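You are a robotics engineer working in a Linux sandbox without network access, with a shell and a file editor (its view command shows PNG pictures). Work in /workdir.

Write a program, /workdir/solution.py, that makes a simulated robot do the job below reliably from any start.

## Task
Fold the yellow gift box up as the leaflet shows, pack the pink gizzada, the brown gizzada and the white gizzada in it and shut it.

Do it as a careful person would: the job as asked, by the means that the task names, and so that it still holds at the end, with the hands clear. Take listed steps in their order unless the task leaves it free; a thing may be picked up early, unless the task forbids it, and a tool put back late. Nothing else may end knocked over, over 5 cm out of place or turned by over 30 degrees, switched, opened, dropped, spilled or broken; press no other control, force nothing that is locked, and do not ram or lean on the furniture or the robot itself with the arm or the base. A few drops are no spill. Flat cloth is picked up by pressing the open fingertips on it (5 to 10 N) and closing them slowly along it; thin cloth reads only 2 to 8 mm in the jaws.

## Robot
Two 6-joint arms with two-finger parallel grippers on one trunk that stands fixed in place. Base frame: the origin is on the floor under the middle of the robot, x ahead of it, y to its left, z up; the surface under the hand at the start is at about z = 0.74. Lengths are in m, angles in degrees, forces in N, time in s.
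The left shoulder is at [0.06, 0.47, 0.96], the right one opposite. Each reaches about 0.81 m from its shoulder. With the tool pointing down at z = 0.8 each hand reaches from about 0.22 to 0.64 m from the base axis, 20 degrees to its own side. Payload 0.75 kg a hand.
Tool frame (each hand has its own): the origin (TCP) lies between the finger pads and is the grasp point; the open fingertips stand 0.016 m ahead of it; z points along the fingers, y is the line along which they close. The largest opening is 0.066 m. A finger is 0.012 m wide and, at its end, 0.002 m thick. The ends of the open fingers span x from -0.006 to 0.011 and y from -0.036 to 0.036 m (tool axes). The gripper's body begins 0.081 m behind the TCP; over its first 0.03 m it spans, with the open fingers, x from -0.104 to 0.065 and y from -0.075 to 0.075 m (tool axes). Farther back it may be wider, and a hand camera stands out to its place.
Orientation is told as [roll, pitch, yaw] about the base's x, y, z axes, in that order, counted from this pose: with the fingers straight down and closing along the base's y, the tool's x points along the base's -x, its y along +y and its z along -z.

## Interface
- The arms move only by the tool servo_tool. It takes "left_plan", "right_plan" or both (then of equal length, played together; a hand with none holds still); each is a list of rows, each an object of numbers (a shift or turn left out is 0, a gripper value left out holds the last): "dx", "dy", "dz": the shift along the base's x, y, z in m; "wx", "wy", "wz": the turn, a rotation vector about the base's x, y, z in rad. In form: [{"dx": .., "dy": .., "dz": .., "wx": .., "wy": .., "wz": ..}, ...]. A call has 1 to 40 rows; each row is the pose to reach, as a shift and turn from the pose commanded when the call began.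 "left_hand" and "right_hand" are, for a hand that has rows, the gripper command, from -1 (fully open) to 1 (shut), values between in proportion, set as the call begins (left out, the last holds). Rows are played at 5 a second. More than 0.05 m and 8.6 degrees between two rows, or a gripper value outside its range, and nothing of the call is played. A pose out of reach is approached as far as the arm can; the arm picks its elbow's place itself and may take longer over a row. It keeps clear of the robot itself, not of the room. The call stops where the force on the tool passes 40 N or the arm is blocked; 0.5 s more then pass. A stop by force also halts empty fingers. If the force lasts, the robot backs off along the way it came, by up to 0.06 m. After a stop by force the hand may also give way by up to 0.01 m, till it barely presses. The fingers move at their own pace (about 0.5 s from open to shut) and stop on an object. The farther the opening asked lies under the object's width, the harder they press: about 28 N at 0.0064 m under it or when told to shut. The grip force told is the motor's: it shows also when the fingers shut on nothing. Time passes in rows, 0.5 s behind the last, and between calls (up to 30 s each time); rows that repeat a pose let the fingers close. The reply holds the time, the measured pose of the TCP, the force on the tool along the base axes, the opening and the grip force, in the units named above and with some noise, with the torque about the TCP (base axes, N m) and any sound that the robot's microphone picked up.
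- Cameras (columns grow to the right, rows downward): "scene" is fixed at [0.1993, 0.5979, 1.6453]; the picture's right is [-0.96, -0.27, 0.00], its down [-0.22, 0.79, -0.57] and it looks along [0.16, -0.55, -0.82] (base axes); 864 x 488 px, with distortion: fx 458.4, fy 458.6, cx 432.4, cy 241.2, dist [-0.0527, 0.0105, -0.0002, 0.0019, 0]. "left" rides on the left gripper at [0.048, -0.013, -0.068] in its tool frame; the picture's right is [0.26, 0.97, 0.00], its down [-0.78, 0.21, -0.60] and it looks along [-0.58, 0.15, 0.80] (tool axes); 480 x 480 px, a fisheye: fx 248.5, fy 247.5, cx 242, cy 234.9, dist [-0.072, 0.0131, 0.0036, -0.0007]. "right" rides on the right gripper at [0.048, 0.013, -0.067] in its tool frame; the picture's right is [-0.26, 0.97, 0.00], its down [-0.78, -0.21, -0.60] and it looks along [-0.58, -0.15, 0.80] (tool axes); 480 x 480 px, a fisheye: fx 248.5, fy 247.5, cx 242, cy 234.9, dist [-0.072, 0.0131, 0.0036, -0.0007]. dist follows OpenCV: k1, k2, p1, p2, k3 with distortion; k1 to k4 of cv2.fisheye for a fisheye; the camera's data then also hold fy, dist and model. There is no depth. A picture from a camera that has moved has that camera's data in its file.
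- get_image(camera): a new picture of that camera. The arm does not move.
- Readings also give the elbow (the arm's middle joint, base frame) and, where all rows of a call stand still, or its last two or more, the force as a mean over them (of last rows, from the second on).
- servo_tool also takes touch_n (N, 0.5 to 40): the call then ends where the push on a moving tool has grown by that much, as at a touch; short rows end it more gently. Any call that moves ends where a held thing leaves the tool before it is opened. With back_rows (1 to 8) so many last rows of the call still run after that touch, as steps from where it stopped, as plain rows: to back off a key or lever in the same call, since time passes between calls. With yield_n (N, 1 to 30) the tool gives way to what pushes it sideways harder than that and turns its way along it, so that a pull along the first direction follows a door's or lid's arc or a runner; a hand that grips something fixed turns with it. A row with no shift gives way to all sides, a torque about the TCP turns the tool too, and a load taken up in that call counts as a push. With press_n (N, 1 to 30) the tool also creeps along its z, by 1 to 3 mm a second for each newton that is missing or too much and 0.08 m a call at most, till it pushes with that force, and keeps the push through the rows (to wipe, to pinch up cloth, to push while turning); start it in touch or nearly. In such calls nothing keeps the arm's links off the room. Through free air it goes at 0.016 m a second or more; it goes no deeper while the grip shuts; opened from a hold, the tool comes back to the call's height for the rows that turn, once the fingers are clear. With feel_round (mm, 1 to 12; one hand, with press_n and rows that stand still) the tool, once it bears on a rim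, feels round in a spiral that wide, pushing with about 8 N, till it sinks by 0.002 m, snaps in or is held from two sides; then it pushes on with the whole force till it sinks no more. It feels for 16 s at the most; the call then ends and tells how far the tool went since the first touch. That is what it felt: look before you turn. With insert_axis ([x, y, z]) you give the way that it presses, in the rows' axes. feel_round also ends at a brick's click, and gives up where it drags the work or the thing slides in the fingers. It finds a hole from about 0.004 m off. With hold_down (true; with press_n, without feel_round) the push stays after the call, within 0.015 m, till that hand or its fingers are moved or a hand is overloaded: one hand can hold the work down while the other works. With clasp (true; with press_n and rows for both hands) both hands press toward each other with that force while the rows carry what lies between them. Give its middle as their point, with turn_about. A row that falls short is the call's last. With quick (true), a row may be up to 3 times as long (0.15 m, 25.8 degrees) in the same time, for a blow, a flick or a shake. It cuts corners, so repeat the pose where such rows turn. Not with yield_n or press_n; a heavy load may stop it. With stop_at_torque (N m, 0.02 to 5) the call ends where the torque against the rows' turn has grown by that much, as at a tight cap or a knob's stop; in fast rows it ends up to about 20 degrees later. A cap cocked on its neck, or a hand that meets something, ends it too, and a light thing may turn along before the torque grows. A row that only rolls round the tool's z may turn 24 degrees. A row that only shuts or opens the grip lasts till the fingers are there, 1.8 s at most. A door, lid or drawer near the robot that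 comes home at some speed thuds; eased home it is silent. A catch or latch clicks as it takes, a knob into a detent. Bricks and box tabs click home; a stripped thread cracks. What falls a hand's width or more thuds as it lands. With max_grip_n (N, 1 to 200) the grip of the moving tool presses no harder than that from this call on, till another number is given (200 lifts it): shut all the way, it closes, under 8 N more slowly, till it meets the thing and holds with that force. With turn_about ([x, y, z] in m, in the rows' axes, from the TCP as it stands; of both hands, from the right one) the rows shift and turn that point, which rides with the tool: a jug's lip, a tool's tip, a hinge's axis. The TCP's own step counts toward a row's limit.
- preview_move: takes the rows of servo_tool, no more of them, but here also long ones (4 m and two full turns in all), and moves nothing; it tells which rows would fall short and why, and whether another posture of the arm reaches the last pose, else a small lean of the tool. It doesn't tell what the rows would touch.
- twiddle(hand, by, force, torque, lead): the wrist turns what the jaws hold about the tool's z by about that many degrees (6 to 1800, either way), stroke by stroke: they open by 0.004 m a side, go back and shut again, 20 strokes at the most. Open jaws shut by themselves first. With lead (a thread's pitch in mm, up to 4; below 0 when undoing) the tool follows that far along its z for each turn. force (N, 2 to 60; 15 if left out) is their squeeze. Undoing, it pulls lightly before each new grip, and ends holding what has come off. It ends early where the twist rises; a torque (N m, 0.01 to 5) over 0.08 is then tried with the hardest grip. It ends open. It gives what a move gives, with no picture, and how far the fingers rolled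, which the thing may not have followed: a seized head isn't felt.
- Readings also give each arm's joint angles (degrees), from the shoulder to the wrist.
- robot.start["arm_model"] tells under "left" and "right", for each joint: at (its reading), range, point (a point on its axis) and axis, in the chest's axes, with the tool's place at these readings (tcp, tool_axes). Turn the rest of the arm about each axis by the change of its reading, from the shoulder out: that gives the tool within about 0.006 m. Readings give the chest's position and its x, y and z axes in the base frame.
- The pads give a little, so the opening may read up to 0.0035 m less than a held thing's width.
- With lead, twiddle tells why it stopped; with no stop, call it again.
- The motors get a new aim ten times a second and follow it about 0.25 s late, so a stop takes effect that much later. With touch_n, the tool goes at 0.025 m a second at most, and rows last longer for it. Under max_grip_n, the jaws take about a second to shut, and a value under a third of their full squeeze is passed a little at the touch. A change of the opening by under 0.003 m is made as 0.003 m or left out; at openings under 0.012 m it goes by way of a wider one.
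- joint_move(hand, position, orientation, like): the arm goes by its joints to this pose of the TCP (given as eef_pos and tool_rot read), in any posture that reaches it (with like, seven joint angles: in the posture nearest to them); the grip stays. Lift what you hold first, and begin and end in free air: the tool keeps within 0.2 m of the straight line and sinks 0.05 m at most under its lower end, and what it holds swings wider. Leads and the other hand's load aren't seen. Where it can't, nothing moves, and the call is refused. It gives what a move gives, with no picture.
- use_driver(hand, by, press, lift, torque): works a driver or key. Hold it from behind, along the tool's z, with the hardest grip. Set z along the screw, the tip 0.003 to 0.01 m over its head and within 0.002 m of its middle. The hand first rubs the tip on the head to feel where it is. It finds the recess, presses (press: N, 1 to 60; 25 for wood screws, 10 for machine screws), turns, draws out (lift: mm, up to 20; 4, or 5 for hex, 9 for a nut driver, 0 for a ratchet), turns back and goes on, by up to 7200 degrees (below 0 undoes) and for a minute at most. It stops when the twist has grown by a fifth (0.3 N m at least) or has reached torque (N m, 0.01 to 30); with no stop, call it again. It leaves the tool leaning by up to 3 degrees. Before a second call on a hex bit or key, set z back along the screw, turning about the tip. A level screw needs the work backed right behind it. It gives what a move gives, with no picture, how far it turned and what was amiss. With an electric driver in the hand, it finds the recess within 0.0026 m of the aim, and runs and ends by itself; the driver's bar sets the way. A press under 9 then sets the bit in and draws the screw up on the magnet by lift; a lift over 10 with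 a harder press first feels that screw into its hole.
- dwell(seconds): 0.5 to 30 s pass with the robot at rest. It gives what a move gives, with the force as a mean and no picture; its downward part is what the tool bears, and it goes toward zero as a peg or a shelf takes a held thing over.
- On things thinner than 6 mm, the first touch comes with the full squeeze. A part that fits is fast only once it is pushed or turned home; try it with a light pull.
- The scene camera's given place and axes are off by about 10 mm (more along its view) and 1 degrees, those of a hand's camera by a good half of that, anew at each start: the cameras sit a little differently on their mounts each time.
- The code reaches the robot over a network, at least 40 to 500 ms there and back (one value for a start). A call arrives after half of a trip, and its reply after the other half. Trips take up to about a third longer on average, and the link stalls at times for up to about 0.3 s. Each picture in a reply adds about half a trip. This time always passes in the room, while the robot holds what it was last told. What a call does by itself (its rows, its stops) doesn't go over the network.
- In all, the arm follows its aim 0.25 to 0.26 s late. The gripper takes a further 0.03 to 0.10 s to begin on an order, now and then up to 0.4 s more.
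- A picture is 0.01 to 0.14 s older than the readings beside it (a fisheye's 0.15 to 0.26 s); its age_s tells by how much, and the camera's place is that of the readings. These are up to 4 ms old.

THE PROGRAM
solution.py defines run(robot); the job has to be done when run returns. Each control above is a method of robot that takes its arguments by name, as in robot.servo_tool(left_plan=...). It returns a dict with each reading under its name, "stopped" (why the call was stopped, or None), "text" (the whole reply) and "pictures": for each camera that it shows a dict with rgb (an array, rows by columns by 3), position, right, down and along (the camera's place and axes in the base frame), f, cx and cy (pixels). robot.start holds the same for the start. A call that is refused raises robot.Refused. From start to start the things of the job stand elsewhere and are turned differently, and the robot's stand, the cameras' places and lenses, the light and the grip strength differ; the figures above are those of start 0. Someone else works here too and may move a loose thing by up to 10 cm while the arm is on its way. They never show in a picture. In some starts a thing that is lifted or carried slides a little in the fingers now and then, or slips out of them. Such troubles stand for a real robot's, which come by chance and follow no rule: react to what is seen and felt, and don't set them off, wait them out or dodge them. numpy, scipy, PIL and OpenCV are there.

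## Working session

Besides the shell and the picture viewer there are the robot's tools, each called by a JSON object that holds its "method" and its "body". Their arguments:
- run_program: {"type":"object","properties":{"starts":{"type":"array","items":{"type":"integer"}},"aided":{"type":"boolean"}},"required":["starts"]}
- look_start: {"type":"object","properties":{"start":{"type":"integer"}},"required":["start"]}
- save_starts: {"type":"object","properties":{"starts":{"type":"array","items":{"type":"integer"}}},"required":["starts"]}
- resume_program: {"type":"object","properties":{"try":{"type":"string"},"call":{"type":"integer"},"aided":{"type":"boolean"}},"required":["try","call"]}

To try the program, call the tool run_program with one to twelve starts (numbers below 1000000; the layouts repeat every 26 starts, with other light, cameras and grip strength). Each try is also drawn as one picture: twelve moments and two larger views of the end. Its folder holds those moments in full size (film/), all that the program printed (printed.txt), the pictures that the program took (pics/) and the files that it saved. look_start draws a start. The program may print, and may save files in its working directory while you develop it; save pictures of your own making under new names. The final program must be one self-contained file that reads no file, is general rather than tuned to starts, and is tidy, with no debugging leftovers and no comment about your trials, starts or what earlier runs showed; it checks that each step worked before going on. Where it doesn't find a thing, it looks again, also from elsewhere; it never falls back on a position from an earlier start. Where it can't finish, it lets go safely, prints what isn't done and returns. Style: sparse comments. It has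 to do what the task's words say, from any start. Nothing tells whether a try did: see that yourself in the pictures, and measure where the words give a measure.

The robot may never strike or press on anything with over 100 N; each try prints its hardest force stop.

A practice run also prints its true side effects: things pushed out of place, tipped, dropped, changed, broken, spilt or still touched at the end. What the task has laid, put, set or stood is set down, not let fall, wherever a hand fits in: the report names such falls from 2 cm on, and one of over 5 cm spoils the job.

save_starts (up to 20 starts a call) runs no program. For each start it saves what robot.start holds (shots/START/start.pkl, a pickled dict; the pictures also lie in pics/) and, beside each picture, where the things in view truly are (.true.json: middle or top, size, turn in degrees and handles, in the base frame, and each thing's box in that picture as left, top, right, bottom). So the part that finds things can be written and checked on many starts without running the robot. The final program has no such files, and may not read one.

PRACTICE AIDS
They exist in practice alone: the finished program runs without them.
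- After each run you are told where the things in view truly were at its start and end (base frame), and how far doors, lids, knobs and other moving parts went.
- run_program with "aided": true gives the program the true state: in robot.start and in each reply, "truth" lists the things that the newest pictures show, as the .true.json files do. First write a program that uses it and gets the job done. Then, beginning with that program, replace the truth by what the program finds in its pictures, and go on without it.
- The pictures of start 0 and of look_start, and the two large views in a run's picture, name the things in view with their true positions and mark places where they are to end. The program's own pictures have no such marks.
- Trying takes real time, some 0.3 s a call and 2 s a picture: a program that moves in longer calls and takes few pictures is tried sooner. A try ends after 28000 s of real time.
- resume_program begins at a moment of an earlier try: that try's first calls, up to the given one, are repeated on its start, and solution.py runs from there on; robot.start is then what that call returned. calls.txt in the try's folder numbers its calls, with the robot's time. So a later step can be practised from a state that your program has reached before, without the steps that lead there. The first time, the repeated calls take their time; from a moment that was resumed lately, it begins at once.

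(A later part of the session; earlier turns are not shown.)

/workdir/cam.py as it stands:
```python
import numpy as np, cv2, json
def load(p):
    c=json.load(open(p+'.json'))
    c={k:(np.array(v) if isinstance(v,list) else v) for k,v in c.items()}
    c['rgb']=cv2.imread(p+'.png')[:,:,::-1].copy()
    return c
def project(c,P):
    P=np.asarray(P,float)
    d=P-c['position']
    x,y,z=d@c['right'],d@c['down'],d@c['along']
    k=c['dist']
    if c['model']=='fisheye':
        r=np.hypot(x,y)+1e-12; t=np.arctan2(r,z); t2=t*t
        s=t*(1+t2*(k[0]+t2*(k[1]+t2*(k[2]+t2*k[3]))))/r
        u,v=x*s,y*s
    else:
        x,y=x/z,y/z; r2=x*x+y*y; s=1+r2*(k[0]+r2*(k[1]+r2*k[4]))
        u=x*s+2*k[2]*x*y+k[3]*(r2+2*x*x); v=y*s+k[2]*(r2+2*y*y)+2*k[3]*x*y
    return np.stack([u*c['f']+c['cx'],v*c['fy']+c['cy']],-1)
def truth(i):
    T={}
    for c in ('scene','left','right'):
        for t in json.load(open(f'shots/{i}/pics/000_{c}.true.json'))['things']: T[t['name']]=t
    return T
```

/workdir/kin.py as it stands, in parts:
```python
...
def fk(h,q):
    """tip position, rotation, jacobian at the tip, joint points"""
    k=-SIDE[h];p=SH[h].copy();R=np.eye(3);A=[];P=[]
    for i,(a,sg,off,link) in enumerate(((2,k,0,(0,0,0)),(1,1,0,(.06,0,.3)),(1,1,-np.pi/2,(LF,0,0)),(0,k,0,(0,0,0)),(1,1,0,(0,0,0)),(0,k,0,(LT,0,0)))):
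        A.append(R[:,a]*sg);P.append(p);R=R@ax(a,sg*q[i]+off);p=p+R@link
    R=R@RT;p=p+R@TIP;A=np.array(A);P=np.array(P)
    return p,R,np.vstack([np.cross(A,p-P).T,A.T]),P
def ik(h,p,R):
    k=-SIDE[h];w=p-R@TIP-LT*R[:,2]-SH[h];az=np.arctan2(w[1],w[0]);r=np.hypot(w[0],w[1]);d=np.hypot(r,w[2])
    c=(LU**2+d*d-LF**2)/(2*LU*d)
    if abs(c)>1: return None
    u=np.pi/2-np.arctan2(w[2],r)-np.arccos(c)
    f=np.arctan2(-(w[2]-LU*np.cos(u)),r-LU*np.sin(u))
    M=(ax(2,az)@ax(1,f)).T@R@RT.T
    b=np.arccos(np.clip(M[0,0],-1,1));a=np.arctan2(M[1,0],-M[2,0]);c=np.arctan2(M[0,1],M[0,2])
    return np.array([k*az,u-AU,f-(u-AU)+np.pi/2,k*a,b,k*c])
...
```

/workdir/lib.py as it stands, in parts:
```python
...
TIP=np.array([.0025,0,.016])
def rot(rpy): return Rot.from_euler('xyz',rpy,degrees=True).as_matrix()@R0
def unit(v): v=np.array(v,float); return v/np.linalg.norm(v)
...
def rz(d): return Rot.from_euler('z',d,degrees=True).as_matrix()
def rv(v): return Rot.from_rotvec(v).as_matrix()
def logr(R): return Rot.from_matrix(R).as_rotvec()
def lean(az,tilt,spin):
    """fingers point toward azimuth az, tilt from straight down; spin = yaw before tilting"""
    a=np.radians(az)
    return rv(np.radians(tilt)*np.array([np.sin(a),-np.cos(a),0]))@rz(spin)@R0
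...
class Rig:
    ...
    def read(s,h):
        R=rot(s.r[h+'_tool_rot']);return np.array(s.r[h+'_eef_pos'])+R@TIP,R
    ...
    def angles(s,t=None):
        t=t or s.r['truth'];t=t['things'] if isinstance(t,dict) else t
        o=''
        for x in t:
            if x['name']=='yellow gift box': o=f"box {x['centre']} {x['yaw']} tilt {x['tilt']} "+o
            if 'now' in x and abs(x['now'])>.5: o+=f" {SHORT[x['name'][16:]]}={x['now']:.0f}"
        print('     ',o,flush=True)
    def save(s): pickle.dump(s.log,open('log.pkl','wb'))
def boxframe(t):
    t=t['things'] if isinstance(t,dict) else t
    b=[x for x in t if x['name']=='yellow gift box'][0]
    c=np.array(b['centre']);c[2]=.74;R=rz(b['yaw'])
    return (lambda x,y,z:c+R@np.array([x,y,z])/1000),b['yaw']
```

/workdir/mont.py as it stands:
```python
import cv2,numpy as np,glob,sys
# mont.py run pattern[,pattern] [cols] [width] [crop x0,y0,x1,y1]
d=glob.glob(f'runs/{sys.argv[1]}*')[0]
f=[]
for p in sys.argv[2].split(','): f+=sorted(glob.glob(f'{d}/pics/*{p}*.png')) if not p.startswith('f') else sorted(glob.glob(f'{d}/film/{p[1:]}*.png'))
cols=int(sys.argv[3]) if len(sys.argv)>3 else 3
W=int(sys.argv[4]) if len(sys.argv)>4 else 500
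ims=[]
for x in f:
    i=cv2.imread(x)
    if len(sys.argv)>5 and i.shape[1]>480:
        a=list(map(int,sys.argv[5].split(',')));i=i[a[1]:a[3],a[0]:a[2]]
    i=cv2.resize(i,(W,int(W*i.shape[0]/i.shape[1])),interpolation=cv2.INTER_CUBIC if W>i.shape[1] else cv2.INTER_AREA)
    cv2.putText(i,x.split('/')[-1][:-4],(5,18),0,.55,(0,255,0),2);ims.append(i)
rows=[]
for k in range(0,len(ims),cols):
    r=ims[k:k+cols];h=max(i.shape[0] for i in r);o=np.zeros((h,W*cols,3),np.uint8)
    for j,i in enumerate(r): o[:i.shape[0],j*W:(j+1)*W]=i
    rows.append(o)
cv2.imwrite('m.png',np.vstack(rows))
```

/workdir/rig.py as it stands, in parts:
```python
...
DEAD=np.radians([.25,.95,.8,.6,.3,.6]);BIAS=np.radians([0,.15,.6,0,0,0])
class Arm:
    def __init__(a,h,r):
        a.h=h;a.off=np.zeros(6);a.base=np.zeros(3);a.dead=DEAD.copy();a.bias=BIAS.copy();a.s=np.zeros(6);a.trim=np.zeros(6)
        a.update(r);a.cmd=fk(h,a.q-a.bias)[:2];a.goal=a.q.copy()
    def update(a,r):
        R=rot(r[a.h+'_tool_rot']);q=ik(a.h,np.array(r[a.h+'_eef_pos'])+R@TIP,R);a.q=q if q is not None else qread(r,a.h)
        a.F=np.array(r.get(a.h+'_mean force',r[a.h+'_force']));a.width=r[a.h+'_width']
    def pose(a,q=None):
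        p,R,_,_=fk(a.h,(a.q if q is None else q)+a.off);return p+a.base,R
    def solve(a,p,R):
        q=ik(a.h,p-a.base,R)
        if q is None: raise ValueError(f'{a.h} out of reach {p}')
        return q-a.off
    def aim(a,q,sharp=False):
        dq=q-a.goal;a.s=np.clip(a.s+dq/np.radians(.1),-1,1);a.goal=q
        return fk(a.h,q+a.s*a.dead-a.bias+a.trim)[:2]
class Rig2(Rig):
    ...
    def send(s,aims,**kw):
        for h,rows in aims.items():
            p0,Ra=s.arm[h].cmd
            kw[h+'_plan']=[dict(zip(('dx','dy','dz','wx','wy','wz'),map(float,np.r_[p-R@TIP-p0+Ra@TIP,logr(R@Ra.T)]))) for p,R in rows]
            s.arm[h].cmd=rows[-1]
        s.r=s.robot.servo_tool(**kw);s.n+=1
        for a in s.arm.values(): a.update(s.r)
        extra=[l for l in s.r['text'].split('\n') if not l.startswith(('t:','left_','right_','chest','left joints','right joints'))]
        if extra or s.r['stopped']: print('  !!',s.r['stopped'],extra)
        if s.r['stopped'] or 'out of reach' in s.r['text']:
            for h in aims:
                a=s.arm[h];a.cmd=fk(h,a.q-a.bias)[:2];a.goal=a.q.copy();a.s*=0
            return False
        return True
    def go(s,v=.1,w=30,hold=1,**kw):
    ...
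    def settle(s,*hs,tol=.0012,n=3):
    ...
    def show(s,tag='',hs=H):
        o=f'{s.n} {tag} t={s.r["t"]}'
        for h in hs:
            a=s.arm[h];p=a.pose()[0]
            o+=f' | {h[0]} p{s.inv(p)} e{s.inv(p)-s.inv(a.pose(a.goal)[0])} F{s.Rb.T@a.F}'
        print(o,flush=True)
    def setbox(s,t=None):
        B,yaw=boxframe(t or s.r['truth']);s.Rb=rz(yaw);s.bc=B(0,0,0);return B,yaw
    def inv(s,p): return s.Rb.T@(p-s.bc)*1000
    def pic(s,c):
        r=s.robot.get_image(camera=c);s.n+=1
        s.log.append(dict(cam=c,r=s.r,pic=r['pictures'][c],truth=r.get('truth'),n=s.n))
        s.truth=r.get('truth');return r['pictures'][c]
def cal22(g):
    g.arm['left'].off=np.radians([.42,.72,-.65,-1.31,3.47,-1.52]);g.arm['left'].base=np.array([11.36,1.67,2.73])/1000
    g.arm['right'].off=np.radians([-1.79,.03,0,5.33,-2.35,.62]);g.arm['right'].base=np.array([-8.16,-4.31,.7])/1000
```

View /workdir/m.png

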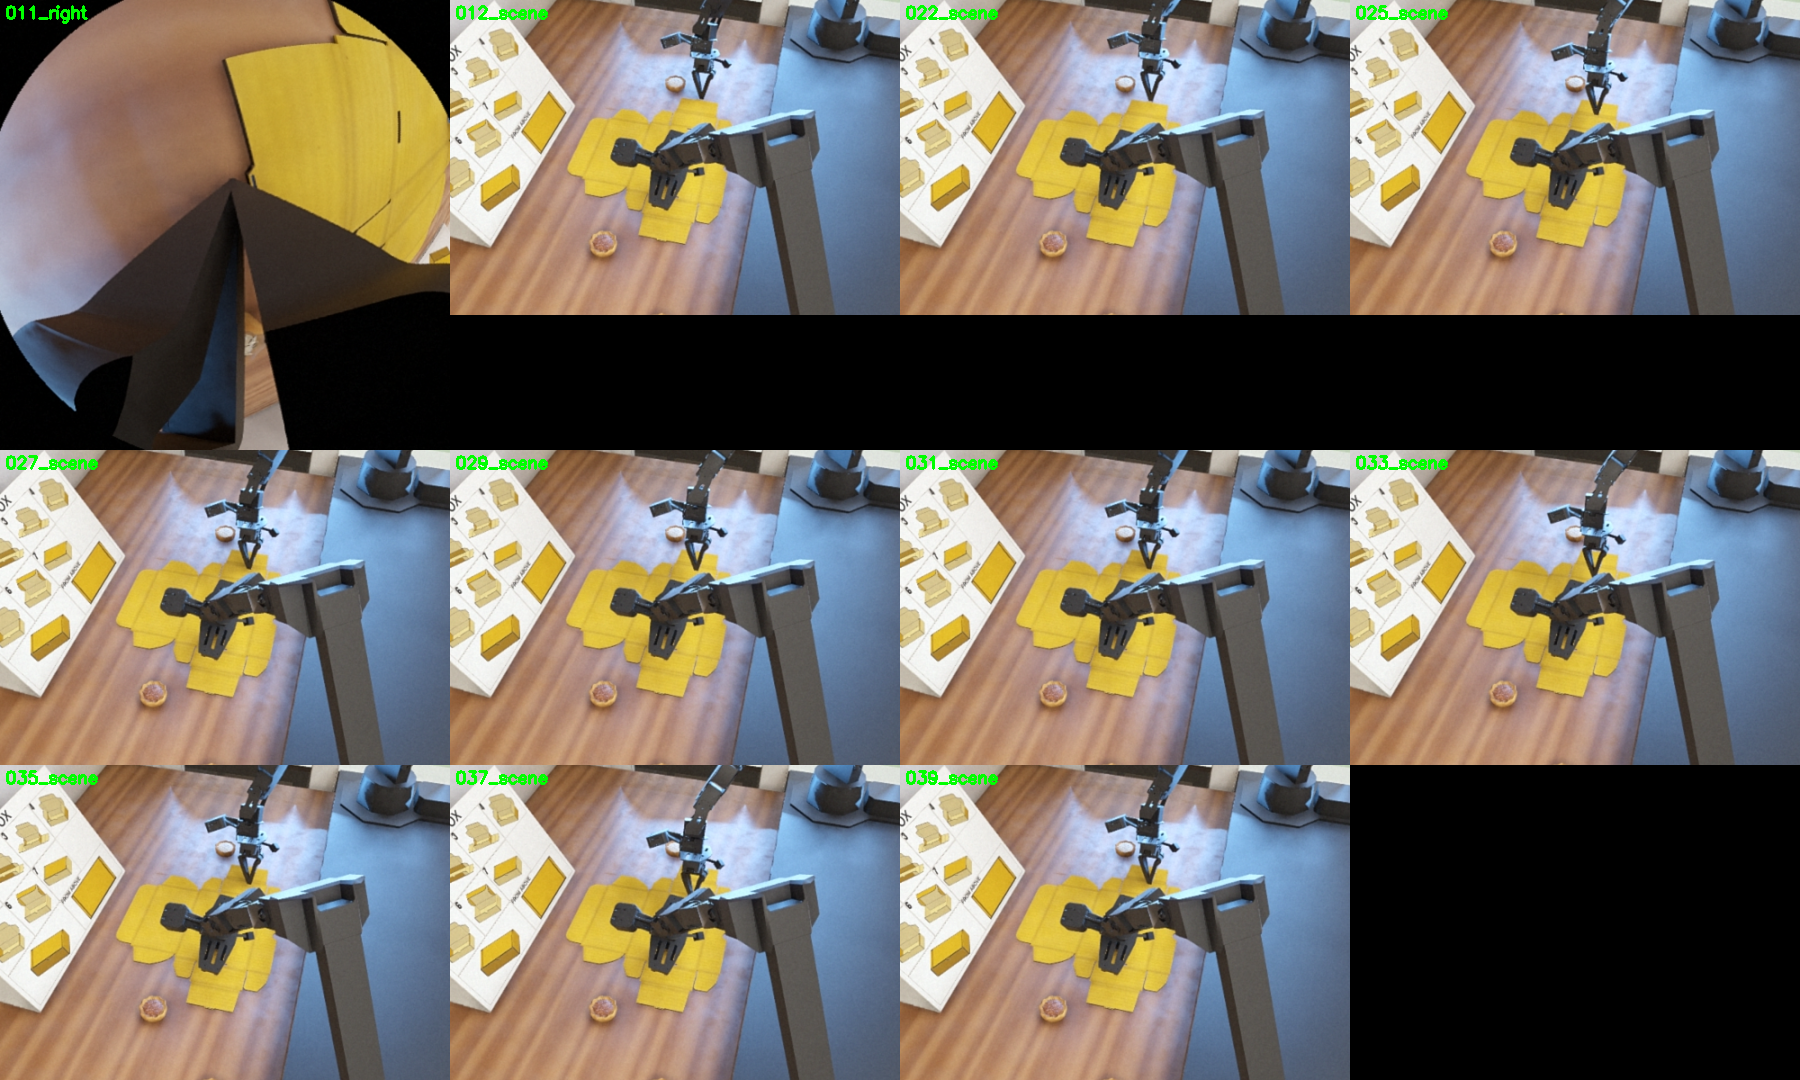

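```bash
cd /workdir; cat > an1.py <<'E'
from kin import *
from scipy.optimize import least_squares
np.set_printoptions(precision=2)
def grav(h,q):
    p,R,J,P=fk(h,q);f=unit(P[3]-P[2])
    cm=[(1,.8,P[1]+.65*(P[2]-P[1])),(2,.32,P[2]+.1*f),(3,.41,P[2]+.25*f),(4,.12,P[3]+.04*R[:,2]),(5,.75,P[3]+.11*R[:,2]-.012*R[:,0])]
    return np.array([sum(np.cross(c-P[j],[0,0,-9.81*m])@J[3:,j] for k,m,c in cm if k>=j) for j in range(6)])
D=pickle.load(open('runs/006_start22/id.pkl','rb'))
h='left';D=[d for d in D if d[0]==h]
S=[]
for _,(p,R),r in D:
    Rr=rot(r[h+'_tool_rot']);pr=np.array(r[h+'_eef_pos'])+Rr@TIP
    q=ik(h,pr,Rr);_,_,J,P=fk(h,q);J=J.copy();J[:3]+=np.cross(J[3:].T,-Rr@TIP).T
    S.append((p,R,q,J,grav(h,q),np.array(r.get(h+'_mean force',r[h+'_force'])),np.array(r[h+'_ft_torque'])))
def errs(x):
    return np.array([q-ik(h,p-R@TIP+x[:3]+R@rv(x[3:6])@TIP,R@rv(x[3:6])) for p,R,q,*_ in S])
for mode in ('full','pinv','3'):
    def res(x):
        o=[]
        for e,(p,R,q,J,g,F,T) in zip(errs(x),S):
            tau=x[6:12]*(e-x[12:18]*g)
            if mode=='full': W=np.linalg.solve(J.T,tau)
            if mode=='pinv': W=np.r_[np.linalg.pinv(J[:3].T)@tau,np.linalg.solve(J[3:,3:].T,tau[3:])]
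            if mode=='3': W=np.r_[np.linalg.solve(J[:3,:3].T,tau[:3]),np.linalg.solve(J[3:,3:].T,tau[3:])]
            o.append(np.r_[(W[:3]-F)/.4,(W[3:]-T)/.04])
        return np.r_[np.ravel(o),x[12:18]/.05]
    s=least_squares(res,np.r_[0,0,0,.015,-.01,0,60,130,60,10,15,10,np.zeros(6)],x_scale=np.r_[[.01]*6,[50]*6,[.01]*6]);x=s.x
    print(mode,x[:3]*1000,np.degrees(x[3:6]),'kp',x[6:12],'g deg/Nm',np.degrees(x[12:18]),s.fun[:-6].reshape(-1,6).std(0))
# joint error against direction of travel
Q=np.array([s[2] for s in S]);G=np.array([s[4] for s in S]);d=np.diff(Q,axis=0);big=np.abs(d).max(1)>.1
def res(x):
    e=errs(x)[1:][big];return np.r_[np.degrees(e+np.tanh(d[big]/.02)*x[6:12]-x[12:18]*G[1:][big]).ravel(),x[12:18]]
s=least_squares(res,np.zeros(18),loss='soft_l1',f_scale=.1);x=s.x
print(x[:3]*1000,np.degrees(x[3:6]),'dead',np.degrees(x[6:12]),'g',np.degrees(x[12:18]),s.fun[:-6].reshape(-1,6).std(0),G.mean(0))
for e,dd,g in zip(np.degrees(errs(x)[1:][big]),d[big],G[1:][big]): print(e,np.round(np.degrees(dd)),g[1:5])
E
python3 an1.py
```

```text
full [-0.64 -6.67  2.07] [-0.19 -0.62  0.62] kp [  7.43  31.15  14.17  -2.11 -18.08   1.2 ] g deg/Nm [ 0.   -0.03  0.55  2.7   0.14 -0.16] [13.98 16.5   3.99  7.48  6.09  2.86]Traceback (most recent call last):
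  File "/workdir/an1.py", line 27, in <module>
    s=least_squares(res,np.r_[0,0,0,.015,-.01,0,60,130,60,10,15,10,np.zeros(6)],x_scale=np.r_[[.01]*6,[50]*6,[.01]*6]);x=s.x
    return func(*args, **kwargs)
    result = trf(vector_fun.fun, vector_fun.jac, x0, f0, J0, lb, ub, ftol, xtol,
                 gtol, max_nfev, x_scale, loss_function, tr_solver,
                 tr_options.copy(), verbose, callback=callback_wrapped)
    return trf_no_bounds(
        fun, jac, x0, f0, J0, ftol, xtol, gtol, max_nfev, x_scale,
        loss_function, tr_solver, tr_options, verbose, callback=callback)
    f_new = fun(x_new)
    self._update_fun()
    ~~~~~~~~~~~~~~~~^^
    self.f = self.fun_wrapped(xp_copy(self.x))
             ~~~~~~~~~~~~~~~~^^^^^^^^^^^^^^^^^
    return np.atleast_1d(self.fun(x))
                         ~~~~~~~~^^^
    return self.f(x, *self.args, **self.kwargs)
           ~~~~~~^^^^^^^^^^^^^^^^^^^^^^^^^^^^^^
  File "/workdir/an1.py", line 20, in res
    for e,(p,R,q,J,g,F,T) in zip(errs(x),S):
                                 ~~~~^^^
  File "/workdir/an1.py", line 16, in errs
    return np.array([q-ik(h,p-R@TIP+x[:3]+R@rv(x[3:6])@TIP,R@rv(x[3:6])) for p,R,q,*_ in S])
                     ~^~~~~~~~~~~~~~~~~~~~~~~~~~~~~~~~~~~~~~~~~~~~~~~~~~
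TypeError: unsupported operand type(s) for -: 'float' and 'NoneType'
```

```bash
cd /workdir; sed -i "s/for mode in ('full','pinv','3')/for mode in ('pinv','3')/; s/^def errs(x):/def errs(x):\n    x=np.clip(x,[-.006]*3+[-.03]*3+[-1e9]*12,[.006]*3+[.03]*3+[1e9]*12)/; s/^    S.append(/    if ik(h,p,R)[2]>.35: S.append(/" an1.py; python3 an1.py 2>&1 | tail -30
```

```text
    return func(*args, **kwargs)
    result = trf(vector_fun.fun, vector_fun.jac, x0, f0, J0, lb, ub, ftol, xtol,
                 gtol, max_nfev, x_scale, loss_function, tr_solver,
                 tr_options.copy(), verbose, callback=callback_wrapped)
    return trf_no_bounds(
        fun, jac, x0, f0, J0, ftol, xtol, gtol, max_nfev, x_scale,
        loss_function, tr_solver, tr_options, verbose, callback=callback)
    f_new = fun(x_new)
    self._update_fun()
    ~~~~~~~~~~~~~~~~^^
    self.f = self.fun_wrapped(xp_copy(self.x))
             ~~~~~~~~~~~~~~~~^^^^^^^^^^^^^^^^^
    return np.atleast_1d(self.fun(x))
                         ~~~~~~~~^^^
    return self.f(x, *self.args, **self.kwargs)
           ~~~~~~^^^^^^^^^^^^^^^^^^^^^^^^^^^^^^
  File "/workdir/an1.py", line 21, in res
    for e,(p,R,q,J,g,F,T) in zip(errs(x),S):
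                                 ~~~~^^^
  File "/workdir/an1.py", line 17, in errs
    return np.array([q-ik(h,p-R@TIP+x[:3]+R@rv(x[3:6])@TIP,R@rv(x[3:6])) for p,R,q,*_ in S])
                     ~^~~~~~~~~~~~~~~~~~~~~~~~~~~~~~~~~~~~~~~~~~~~~~~~~~
TypeError: unsupported operand type(s) for -: 'float' and 'NoneType'
```

```bash
cd /workdir; sed -i "s/    if abs(c)>1: return None/    if abs(c)>1.02: return None\n    c=min(c,1)/" kin.py; sed -i "s/>.35: S/>.5: S/" an1.py; python3 an1.py 2>&1 | tail -24 | cut -c1-220
```

```text
pinv [ 1.46 -2.09  0.56] [ 0.59 -0.86 -0.05] kp [ 52.79 115.04 226.14  -2.09   5.2    3.67] g deg/Nm [-0.    0.02  0.2   2.82 -0.7   1.39] [12.02 13.48  4.55  1.91  1.8   1.8 ]
3 [ 0.22 -2.27 40.59] [ 0.59 -0.86  0.09] kp [ 40.97 134.96  54.16  -2.94   5.05   7.56] g deg/Nm [-0.    0.08  0.26  2.36  0.18 -0.22] [10.59 11.68  8.68  1.93  1.76  1.53]
[ 0.25 -1.95 10.34] [ 0.76 -0.86  0.08] dead [0.17 0.75 0.36 0.11 0.2  0.28] g [0.   0.1  0.19 0.83 0.28 4.93] [0.17 0.45 0.56 0.15 0.33 0.21] [ 0.    8.9   3.76 -0.08  0.02  0.01]
[ 0.16  0.12  1.1  -0.64 -0.16  0.75] [ -24.    9.  -11.   31.   24. -107.] [ 8.83  3.78 -0.45 -0.03]
[-0.25  0.98  0.33  0.28  0.24  0.2 ] [ 25.   8. -11. -43.   6. -40.] [ 9.28  3.76  0.05 -0.01]
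[-0.07  1.61  0.67  0.02 -0.01 -0.  ] [-22. -16.  22.  16. -32. -81.] [ 8.37  3.96 -0.2   0.27]
[-0.25 -0.09  1.71  0.21 -0.38 -0.16] [ 11.  17. -17. -17.  15.   2.] [ 9.27  3.72 -0.    0.06]
[-0.36  1.49  0.4  -0.53  0.1  -0.  ] [ -9. -20.  26.  56. -10. 126.] [ 7.93  3.75 -0.43  0.02]
[-0.2   0.36  0.74 -0.14  0.28  0.61] [  9.  20. -38. -40.  26. -17.] [ 9.52  3.93 -0.13  0.09]
[ 0.04  1.47  0.21 -0.67  0.32  0.75] [ -20.  -19.   38.   28.  -35. -123.] [ 7.96  3.68 -0.39  0.1 ]
[-0.19 -0.21  1.63  0.06 -0.52 -0.17] [ 30.  14. -22. -45.  35.  26.] [ 8.75  3.45  0.02 -0.15]
[-0.27  0.16  0.8   0.3  -0.14  0.54] [  8.   3.  -3. -17.   4. -14.] [ 8.92  3.36  0.24 -0.25]
[ 0.19  1.88  0.27  0.23  0.27 -0.62] [-3. -7. -0. 14. -3. 86.] [8.89 3.75 0.12 0.  ]
[ 0.18  1.23  0.62 -0.13  0.18 -0.11] [-14. -18.  27.  17. -24.  91.] [ 7.49  3.76 -0.    0.15]
[-0.28  0.15  1.46  0.1  -0.34  0.33] [ 17.  21. -28. -29.  12. -47.] [9.23 3.91 0.33 0.11]
[-0.21 -0.44  2.27 -0.17 -0.28  0.09] [-33.  15. -25.  44.  12. -83.] [10.01  3.95 -0.39  0.07]
[-0.24  1.72  1.09  0.01 -0.03 -0.31] [  9. -11.  13.  -8.  -7.  52.] [ 9.6   4.02 -0.2   0.16]
[-0.23  1.73  0.26  0.24  0.43  0.22] [ 17.  -7.  16. -26.   2. -91.] [ 8.64  3.55  0.06 -0.09]
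[-0.13 -0.19  1.59 -0.12 -0.26 -0.35] [-18.   9. -18.  23.  19.  30.] [ 9.25  3.62 -0.25 -0.19]
[-0.31  0.85 -0.11 -0.01  1.06 -0.1 ] [  4.   1.  -5.   0. -24.  62.] [ 9.81  4.12 -0.17  0.26]
[ 0.18  1.79  0.87 -0.   -0.28  0.18] [ 11.  12. -17.  -5.  38. -54.] [ 9.78  3.63 -0.18 -0.25]
[-0.36  0.57  1.07  0.18 -0.17  0.35] [  7.   4.  -6. -14.  -1. -41.] [ 9.87  3.63  0.01 -0.25]
[ 0.2   1.99 -0.49 -0.16  0.85 -0.38] [ -6. -36.  51.   7. -29.  26.] [ 8.08  3.75 -0.09 -0.01]
[ 0.13  1.39  0.18 -0.45  0.57 -0.04] [-15.  -8.  18.  28. -22.  52.] [ 7.25  3.76 -0.3   0.16]
```

```bash
cd /workdir; python3 - <<'E'
s=open('an1.py').read()
s=s.replace("q=ik(h,pr,Rr);_,_,J,P=fk(h,q)","q=ik(h,pr,Rr)+np.radians([.42,.72,-.65,-1.31,3.47,-1.52]);_,Rr,J,P=fk(h,q)")
s=s.replace("R@rv(x[3:6])","R@R0.T@rv(x[3:6])@R0").replace("[-.006]*3+[-.03]*3","[-.03]*3+[-.2]*3").replace("[.006]*3+[.03]*3","[.03]*3+[.2]*3").replace("for mode in ('pinv','3')","for mode in ('full','pinv','3')")
s=s.replace("np.r_[0,0,0,.015,-.01,0,","np.r_[0,.005,0,0,0,0,").replace(">.5: S",">.65: S")
s=s.replace("[big]),d[big]","[big])[:12],d[big]")
open('an4.py','w').write(s)
E
python3 an4.py 2>&1 | tail -18 | cut -c1-220
```

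```text
    self._update_fun()
    ~~~~~~~~~~~~~~~~^^
    self.f = self.fun_wrapped(xp_copy(self.x))
             ~~~~~~~~~~~~~~~~^^^^^^^^^^^^^^^^^
    return np.atleast_1d(self.fun(x))
                         ~~~~~~~~^^^
    return self.f(x, *self.args, **self.kwargs)
           ~~~~~~^^^^^^^^^^^^^^^^^^^^^^^^^^^^^^
  File "/workdir/an4.py", line 33, in res
    e=errs(x)[1:][big];return np.r_[np.degrees(e+np.tanh(d[big]/.02)*x[6:12]-x[12:18]*G[1:][big]).ravel(),x[12:18]]
      ~~~~^^^
  File "/workdir/an4.py", line 17, in errs
    return np.array([q-ik(h,p-R@TIP+x[:3]+R@R0.T@rv(x[3:6])@R0@TIP,R@R0.T@rv(x[3:6])@R0) for p,R,q,*_ in S])
                     ~^~~~~~~~~~~~~~~~~~~~~~~~~~~~~~~~~~~~~~~~~~~~~~~~~~~~~~~~~~~~~~~~~~
TypeError: unsupported operand type(s) for -: 'float' and 'NoneType'
```

```bash
cd /workdir; cat > an4.py <<'E'
from kin import *
from scipy.optimize import least_squares
np.set_printoptions(precision=2)
exec(open('an1.py').read().split("D=pickle")[0])
D=pickle.load(open('runs/006_start22/id.pkl','rb'))
h='left';D=[d for d in D if d[0]==h]
for space in (0,1):
  S=[]
  for _,(p,R),r in D:
    Rr=rot(r[h+'_tool_rot']);pr=np.array(r[h+'_eef_pos'])+Rr@TIP
    q=ik(h,pr,Rr)+space*np.radians([.42,.72,-.65,-1.31,3.47,-1.52]);pr,Rr,J,P=fk(h,q);J=J.copy();J[:3]+=np.cross(J[3:].T,-Rr@TIP).T
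    if q[2]>.5: S.append((p-R@TIP,R,q,J,grav(h,q),np.array(r.get(h+'_mean force',r[h+'_force'])),np.array(r[h+'_ft_torque']),pr-Rr@TIP,Rr))
  def errs(x): return np.array([np.linalg.solve(J,np.r_[pr-p-x[:3],logr(Rr@(R@rv(x[3:6])).T)]) for p,R,q,J,g,F,T,pr,Rr in S])
  for mode in ('full','pinv','3'):
    def res(x):
        o=[]
        for e,(p,R,q,J,g,F,T,_,_) in zip(errs(x),S):
            if mode=='full': tau=J.T@np.r_[F,T]
            if mode=='3': tau=np.r_[J[:3,:3].T@F,J[3:,3:].T@T]
            if mode=='pinv':
                Jw=J[:3,:3]+np.cross(J[3:,:3].T,-LT*R[:,2]).T;tau=np.r_[Jw.T@F,J[3:,3:].T@T]
            o.append(np.degrees(e-tau*x[6:12]-x[12:18]*g))
        return np.r_[np.ravel(o),x[12:18]*10]
    s=least_squares(res,np.zeros(18));x=s.x
    print(space,mode,x[:3]*1000,np.degrees(x[3:6]),'kp',np.round(1/x[6:12]),'g',np.degrees(x[12:18]),s.fun[:-6].reshape(-1,6).std(0))
  Q=np.array([s[2] for s in S]);G=np.array([s[4] for s in S]);d=np.diff(Q,axis=0);big=np.abs(d).max(1)>.1
  def res(x):
    e=errs(x)[1:][big];return np.r_[np.degrees(e+np.tanh(d[big]/.02)*x[6:12]-x[12:18]*G[1:][big]).ravel(),x[12:18]*10]
  s=least_squares(res,np.zeros(18),loss='soft_l1',f_scale=.1);x=s.x
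  print(x[:3]*1000,np.degrees(x[3:6]),'dead',np.degrees(x[6:12]),'g',np.degrees(x[12:18]),s.fun[:-6].reshape(-1,6).std(0))
E
python3 an4.py 2>&1 | tail -18 | cut -c1-220
```

```text
0 full [-0.39  0.09  9.49] [ 0.76 -0.81 -0.01] kp [  482.  -361.   418.   232. -1666.    20.] g [-0.    0.18  0.05  0.72  0.44  0.9 ] [0.23 0.76 0.4  0.18 0.32 0.2 ]
0 pinv [-0.6   0.09  9.64] [ 0.76 -0.8   0.01] kp [ 76. 130. 117.  48.  74.  20.] g [0.   0.16 0.04 0.55 0.45 0.95] [0.17 0.23 0.41 0.18 0.31 0.2 ]
0 3 [-0.54  0.25  9.49] [ 0.77 -0.79 -0.01] kp [ 527. -409.  432.   43.   67.   20.] g [0.   0.18 0.03 0.54 0.48 1.07] [0.23 0.76 0.4  0.19 0.31 0.21]
[-1.22 -0.18 10.47] [ 0.78 -0.85  0.04] dead [ 0.18  0.82  0.3   0.05 -0.01  0.28] g [-0.    0.2   0.04  0.72  0.56  0.23] [0.16 0.28 0.53 0.14 0.37 0.25]
1 full [-2.28 -0.5  31.49] [ 0.73 -0.7   2.02] kp [  687.  -201.   468.  -258. -4722.    11.] g [ 0.    0.45  0.27  0.88 -0.42 -4.63] [0.25 0.9  0.56 0.48 0.41 0.86]
1 pinv [-2.2  -1.1  30.77] [ 0.7  -0.73  2.05] kp [ 77. 112.  94. -10.  25.  11.] g [-0.    0.41  0.31  1.75 -0.51 -4.74] [0.19 0.44 0.5  0.5  0.42 0.86]
1 3 [-2.26 -0.56 31.05] [ 0.72 -0.7   2.02] kp [ 738. -217.  462.  -11.   24.   12.] g [ 0.    0.44  0.26  1.72 -0.55 -4.57] [0.25 0.9  0.56 0.51 0.41 0.84]
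[-4.5   0.42 33.65] [ 0.91 -0.48  2.34] dead [ 0.17  1.07  0.06 -0.8  -0.11  0.1 ] g [-0.    0.52  0.14  3.55  0.15 -0.42] [0.19 0.44 0.57 0.93 0.46 1.07]
```

```bash
cd /workdir; python3 - <<'E'
from kin import *
from scipy.optimize import least_squares
yaw=-88;Rb=rz(yaw);B=lambda x,y,z:np.array([.337,-.035,.74])+Rb@[x,y,z]/1000
data=[('left',B(-66,16,4),lean(-70,25,0),(6.5,4.3,12.3),(-5.4,-1.6,14.2)),('right',B(223,2,0),lean(yaw+180,25,yaw+90),(14.4,.7,-.1),(16.1,-11.1,11.6)),('right',B(223,2,0),lean(yaw+180,25,yaw+90),(9.6,.5,-.1),(11.4,-6.8,6.6)),('right',B(223,2,0),lean(yaw+180,25,yaw+90),(18.2,.8,-.1),(17.7,-8.9,12.3))]
for kp in ((43,265,227,10.4,37,10.4),(76,130,117,48,74,20),(100,265,227,50,80,20),(76,200,200,100,100,20)):
    for h,p,R,e,F in data:
        J=fk(h,ik(h,p,R))[2][:3];C=J@np.diag(1/np.array(kp))@J.T
        print(kp,Rb.T@C@Rb@F*1000,e,'| F',np.linalg.solve(Rb.T@C@Rb*1000,e),F)
E
```

```text
(43, 265, 227, 10.4, 37, 10.4) [ 2.9 13.4 15.3] (6.5, 4.3, 12.3) | F [-3.3 -1.9 10.9] (-5.4, -1.6, 14.2)
(43, 265, 227, 10.4, 37, 10.4) [ 29.8 -11.3  -7.4] (14.4, 0.7, -0.1) | F [ 8.3 -4.3  9.8] (16.1, -11.1, 11.6)
(43, 265, 227, 10.4, 37, 10.4) [23.3 -5.5 -5.9] (9.6, 0.5, -0.1) | F [ 5.5 -2.8  6.4] (11.4, -6.8, 6.6)
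(43, 265, 227, 10.4, 37, 10.4) [36.7 -2.2 -6.7] (18.2, 0.8, -0.1) | F [10.5 -5.5 12.5] (17.7, -8.9, 12.3)
(76, 130, 117, 48, 74, 20) [11.7 14.7 30.5] (6.5, 4.3, 12.3) | F [-1.  -0.7  5.1] (-5.4, -1.6, 14.2)
(76, 130, 117, 48, 74, 20) [ 18.2 -17.6  -6.9] (14.4, 0.7, -0.1) | F [11.9 -3.7  8.8] (16.1, -11.1, 11.6)
(76, 130, 117, 48, 74, 20) [ 14.  -11.   -5.7] (9.6, 0.5, -0.1) | F [ 7.9 -2.4  5.8] (11.4, -6.8, 6.6)
(76, 130, 117, 48, 74, 20) [21.  -9.9 -4.6] (18.2, 0.8, -0.1) | F [15.1 -4.8 11.2] (17.7, -8.9, 12.3)
(100, 265, 227, 50, 80, 20) [ 5.3  8.6 15.1] (6.5, 4.3, 12.3) | F [-2.7 -1.7 10.7] (-5.4, -1.6, 14.2)
(100, 265, 227, 50, 80, 20) [12.3 -9.3 -3.8] (14.4, 0.7, -0.1) | F [17.5 -7.  15. ] (16.1, -11.1, 11.6)
(100, 265, 227, 50, 80, 20) [ 9.7 -5.4 -3.2] (9.6, 0.5, -0.1) | F [11.6 -4.6  9.8] (11.4, -6.8, 6.6)
(100, 265, 227, 50, 80, 20) [14.9 -4.2 -2.8] (18.2, 0.8, -0.1) | F [22.2 -9.  19.1] (17.7, -8.9, 12.3)
(76, 200, 200, 100, 100, 20) [ 6.3 10.9 19.5] (6.5, 4.3, 12.3) | F [-1.4 -0.9  7.8] (-5.4, -1.6, 14.2)
(76, 200, 200, 100, 100, 20) [14.2 -7.7 -3.7] (14.4, 0.7, -0.1) | F [15.2 -7.1 12.6] (16.1, -11.1, 11.6)
(76, 200, 200, 100, 100, 20) [11.1 -4.3 -3.2] (9.6, 0.5, -0.1) | F [10.1 -4.7  8.3] (11.4, -6.8, 6.6)
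(76, 200, 200, 100, 100, 20) [17.3 -2.  -2.3] (18.2, 0.8, -0.1) | F [19.2 -9.1 16. ] (17.7, -8.9, 12.3)
```

```bash
cd /workdir; python3 - <<'E'
s=open('rig.py').read()
s=s.replace("class Arm:","KP=np.array([80,230,200,40,70,20.])\nclass Arm:")
s=s.replace("a.update(r);a.cmd=fk(h,a.q-a.bias)[:2];a.goal=a.q.copy()","a.update(r);a.cmd=fk(h,a.q-a.bias)[:2];a.goal=a.q.copy();a.push=np.zeros(3)")
s=s.replace("return fk(a.h,q+a.s*a.dead-a.bias+a.trim)[:2]","return fk(a.h,q+a.s*a.dead-a.bias+a.trim+fk(a.h,q)[2][:3].T@a.push/KP)[:2]")
s=s.replace("a.cmd=fk(h,a.q-a.bias)[:2];a.goal=a.q.copy();a.s*=0","a.cmd=fk(h,a.q)[:2];a.goal=a.q.copy();a.s*=0")
s=s.replace("'right joints'))]","'right joints','stop'))]")
s=s.replace("        for a in s.arm.values(): a.update(s.r)\n","        for a in s.arm.values(): a.update(s.r)\n        s.ids.append({h:(a.cmd,a.q,a.F,a.goal,a.push,a.s) for h,a in s.arm.items()})\n")
s=s.replace("def cal22","""    def save(s): pickle.dump(s.log,open('log.pkl','wb'));pickle.dump(s.ids,open('ids.pkl','wb'))
def cal22""")
open('rig.py','w').write(s)
E
cat > solution.py <<'E'
import sys; sys.path.insert(0,'/workdir')
from rig import *
def run(robot):
  try: main(robot)
  finally: print('\n'*3+' '*3000)
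def main(robot):
    g=Rig2(robot);cal22(g);L,Rt=g.arm['left'],g.arm['right']
    B,yaw=g.setbox(robot.start['truth'])
    RL=lean(-70,15,0); RR=lean(yaw+180,15,yaw+90)
    f=lambda x,y,z:(B(x,y,z)+RR[:,1]*.033,RR)
    print(g.inv(f(220,25,0)[0]))
    g.go(left=(B(-70,15,20),RL),right=f(216,25,15),left_hand=1,right_hand=-1);g.show('above');g.settle(*H);g.show('settled')
    g.go(left=(B(-70,15,3),RL),right=f(216,25,0),v=.03);g.show()
    L.push=np.array([0,0,-12.]);g.go(left=(B(-70,15,3),RL),hold=2);g.show();g.angles()
    B,yaw=boxframe(g.r['truth'])
    g.go(right=f(209,25,.5),v=.02);g.show('edge',['right']);g.angles()
    g.pic('right');g.pic('scene')
    Rt.push=g.Rb@[-4,0,0];g.go(right=f(209,25,.5),v=.02);g.show('push',['right']);g.angles()
    def arc(r,a): return f(108+r*np.cos(np.radians(a)),25,r*np.sin(np.radians(a)))
    for r,a in ((100,3),(100,6),(100,10),(85,20)):
        if a==20: Rt.push*=0
        g.go(right=arc(r,a),v=.03);g.show(a,['right']);g.angles()
    g.pic('scene');g.angles(g.truth)
    if max(t.get('now',0) for t in g.truth)<3: return g.save()
    g.go(right=arc(60,40),v=.05);g.show();g.angles()
    g.go(right=(B(160,25,30),RR),v=.05,right_hand=1);g.show();g.angles()
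    g.pic('scene');g.angles(g.truth)
    g.save()
E
```

```text
(no output)
```

{"method": "run_program", "body": {"starts": [22], "aided": true}}

```text
start 22: the program ran to its end; ended at 21 s after 18 calls; force stops 0; side effects: gift box is still touched; picture: runs/008_start22/film.png
truly, at the start (base frame, m): yellow gift box middle [0.337, -0.035, 0.741], turned -88.0 degrees; pink gizzada middle [0.285, 0.345, 0.749], turned -114.0 degrees; yellow gift box inside top [0.341, -0.035, 0.743], turned -88.0 degrees; brown gizzada middle [0.434, 0.212, 0.749], turned -131.0 degrees; white gizzada middle [0.42, -0.29, 0.749], turned 139.0 degrees; yellow gift box right outer wall middle [0.341, -0.167, 0.741], turned to -0.0 degrees (shut 90.0, open 0.0); yellow gift box right front ear middle [0.267, -0.165, 0.741], turned to -0.0 degrees (shut 90.0, open 0.0); yellow gift box right wall top middle [0.342, -0.195, 0.741], turned to 0.0 degrees (shut 90.0, open 0.0); yellow gift box left inner wall middle [0.33, 0.151, 0.741], turned to 0.0 degrees (shut 90.0, open 0.0); yellow gift box right inner wall middle [0.343, -0.221, 0.741], turned to 0.0 degrees (shut 90.0, open 0.0); yellow gift box left wall top middle [0.331, 0.125, 0.741], turned to 0.0 degrees (shut 90.0, open 0.0); yellow gift box right back ear middle [0.415, -0.159, 0.741], turned to 0.0 degrees (shut 90.0, open 0.0); yellow gift box front wall middle [0.261, -0.038, 0.741], turned to 0.0 degrees (shut 90.0, open 0.0); yellow gift box left back ear middle [0.406, 0.095, 0.741], turned to 0.0 degrees (shut 90.0, open 0.0); yellow gift box left outer wall middle [0.332, 0.098, 0.741], turned to -0.0 degrees (shut 90.0, open 0.0); yellow gift box back wall middle [0.412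, -0.032, 0.741], turned to -0.0 degrees (shut 90.0, open 0.0)
truly, at the end (base frame, m): yellow gift box middle [0.342, -0.032, 0.741], turned -86.0 degrees; pink gizzada middle [0.285, 0.345, 0.749], turned -114.0 degrees; yellow gift box inside top [0.346, -0.032, 0.743], turned -86.0 degrees; brown gizzada middle [0.434, 0.212, 0.749], turned -131.0 degrees; white gizzada middle [0.42, -0.29, 0.749], turned 139.0 degrees; yellow gift box right inner wall middle [0.355, -0.21, 0.76], turned to 46.4 degrees (shut 90.0, open 0.0); yellow gift box right wall top middle [0.354, -0.192, 0.742], turned to 4.3 degrees (shut 90.0, open 0.0); yellow gift box right outer wall middle [0.352, -0.164, 0.741], turned to -0.0 degrees (shut 90.0, open 0.0); yellow gift box left outer wall middle [0.332, 0.1, 0.742], turned to 0.1 degrees (shut 90.0, open 0.0); yellow gift box left back ear middle [0.406, 0.1, 0.742], turned to 0.0 degrees (shut 90.0, open 0.0); yellow gift box right back ear middle [0.425, -0.153, 0.742], turned to 0.0 degrees (shut 90.0, open 0.0); yellow gift box left wall top middle [0.33, 0.127, 0.742], turned to -0.0 degrees (shut 90.0, open 0.0); yellow gift box back wall middle [0.417, -0.027, 0.742], turned to 0.0 degrees (shut 90.0, open 0.0); yellow gift box left front ear middle [0.258, 0.089, 0.742], turned to 0.0 degrees (shut 90.0, open 0.0); yellow gift box right front ear middle [0.277, -0.164, 0.742], turned to 0.0 degrees (shut 90.0, open 0.0); yellow gift box left inner wall middle [0.328, 0.154, 0.742], turned to -0.0 degrees (shut 90.0, open 0.0)
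truly, parts that move: yellow gift box right outer wall turns from 90 (shut) to 0 (open) degrees: -0 at the start, -0.1 to 5.5 on the way, -0 at the end; yellow gift box right front ear turns from 90 (shut) to 0 (open) degrees: -0 at the start, -0 to -0 on the way, 0 at the end; yellow gift box right wall top turns from 90 (shut) to 0 (open) degrees: 0 at the start, 0 to 18 on the way, 4.3 at the end; yellow gift box left inner wall turns from 90 (shut) to 0 (open) degrees: 0 at the start, 0 to 0 on the way, -0 at the end; yellow gift box right inner wall turns from 90 (shut) to 0 (open) degrees: 0 at the start, 0 to 96.5 on the way, 46.4 at the end; yellow gift box left wall top turns from 90 (shut) to 0 (open) degrees: 0 at the start, 0 to 0 on the way, -0 at the end; yellow gift box right back ear turns from 90 (shut) to 0 (open) degrees: 0 at the start, 0 to 0 on the way, 0 at the end; yellow gift box front wall turns from 90 (shut) to 0 (open) degrees: 0 at the start, 0 to 0 on the way, 0 at the end
```

```bash
cd /workdir; cat runs/008*/printed.txt | grep -v '^ *$'; python3 mont.py 008 00[5-9],01,02,03 4 450 200,50,700,400
```

```text
[188.1  25.    8.5]
1 above t=3.8 | l p[-71.   13.7  14.8] e[-1.  -1.3 -5.2] F[-7.2 -3.4  3.3] | r p[187.8  20.4  18.6] e[ 3.7 -4.6 -5. ] F[-1.7  1.3  2.9]
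4 settled t=7.0 | l p[-72.   14.5  15.3] e[-2.  -0.5 -4.7] F[-6.3 -5.1  2.7] | r p[180.4  26.3  29.3] e[-3.8  1.3  5.7] F[ 0.   0.  -4.5]
5  t=8.5 | l p[-69.7  15.6   4. ] e[0.3 0.6 1. ] F[-7.5 -4.8 10.1] | r p[181.1  26.4   9.3] e[-3.   1.4  0.7] F[ 1.8 -1.3  3.2]
6  t=9.7 | l p[-69.2  15.4   3.6] e[0.8 0.4 0.6] F[-1.7 -1.4 18.3] | r p[181.1  26.3   9.1] e[-3.   1.3  0.6] F[ 1.1 -1.4  3. ]
      box [0.337, -0.036, 0.741] -88.0 tilt 0 
7 edge t=10.9 | r p[178.4  25.2   8.5] e[ 0.3  0.3 -0.6] F[ 6.  -7.3  4.4]
      box [0.337, -0.036, 0.741] -88.0 tilt 0 
10 push t=12.3 | r p[178.1  25.5   8.5] e[-0.   0.5 -0.6] F[ 8.5 -5.2  4.3]
      box [0.337, -0.036, 0.741] -88.0 tilt 0 
11 3 t=13.3 | r p[177.3  27.5  17.5] e[0.3 2.5 3.7] F[ 5.9  1.5 -5.3]
      box [0.338, -0.036, 0.741] -87.0 tilt 0  ri=2 rt=2 ro=3
12 6 t=14.3 | r p[176.6  27.9  22.7] e[0.  2.9 3.7] F[ 6.5  0.3 -5.3]
      box [0.338, -0.036, 0.741] -87.0 tilt 0  ri=4 rt=5 ro=4
13 10 t=15.5 | r p[175.   28.1  29. ] e[-0.6  3.1  3.1] F[ 6.9 -2.  -4.9]
      box [0.338, -0.036, 0.741] -87.0 tilt 0  ri=6 rt=7 ro=6
14 20 t=17.1 | r p[168.5  29.1  37.5] e[11.5  4.1 -0.1] F[11.1 -3.6 -1.3]
      box [0.338, -0.036, 0.741] -87.0 tilt 0  ri=19 rt=18
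      box [0.338, -0.036, 0.741] -87.0 tilt 0  ri=19 rt=18
16  t=18.9 | l p[-72.6  17.5   3.5] e[-2.6  2.5  0.5] F[-4.5 -2.2 23.3] | r p[122.   35.9  56. ] e[-1.1 10.9  8.9] F[ 3.4 -0.7 10.2]
      box [0.342, -0.032, 0.741] -86.0 tilt 0  ri=96 rt=2
17  t=20.7 | l p[-72.6  17.4   3.6] e[-2.6  2.4  0.6] F[-3.5 -1.6 21.5] | r p[159.   23.3  32.4] e[-2.  -1.7  2.4] F[-4.6  5.8 -4.3]
      box [0.342, -0.032, 0.741] -86.0 tilt 0  ri=46 rt=4
      box [0.342, -0.032, 0.741] -86.0 tilt 0  ri=46 rt=4
```

View /workdir/m.png

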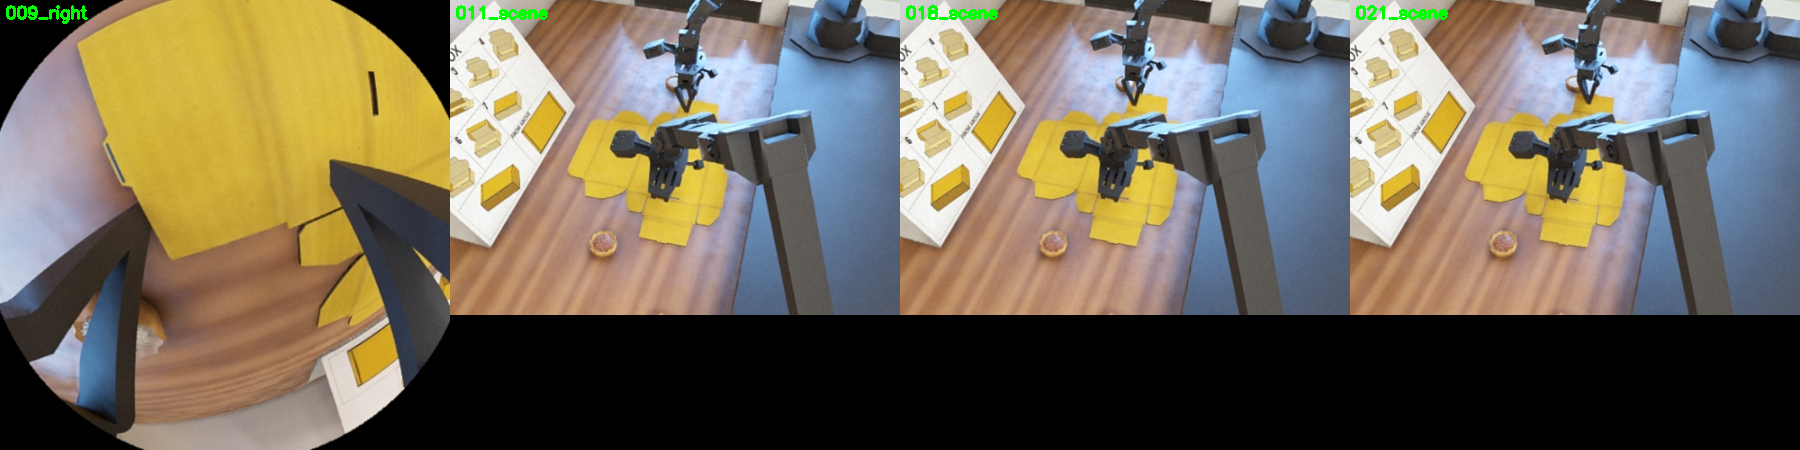

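```bash
cd /workdir; python3 -c "
from cam import *
outs=[]
for i in (0,1,2,3,5,7,8,9,10,11,14,15,17,18,19,20,22,25):
    c=load(f'shots/{i}/pics/000_scene')
    Y,X=np.meshgrid(np.arange(.6,-.6,-.003),np.arange(.9,.1,-.003))
    uv=project(c,np.stack([X,Y,0*X+.74],-1)).astype(np.float32)
    o=cv2.remap(c['rgb'],uv[...,0],uv[...,1],cv2.INTER_LINEAR)
    for x in (.2,.4,.6,.8): cv2.line(o,(0,int((.9-x)/.003)),(400,int((.9-x)/.003)),(0,255,0),1)
    for y in (-.4,-.2,0,.2,.4): cv2.line(o,(int((.6-y)/.003),0),(int((.6-y)/.003),300),(0,255,0),1)
    cv2.putText(o,str(i),(5,20),0,.7,(255,0,0),2);outs.append(o)
outs+=[0*o]*2
cv2.imwrite('m.png',np.vstack([np.hstack(outs[k:k+5]) for k in range(0,20,5)])[:,:,::-1])
"
```

```text
(no output)
```

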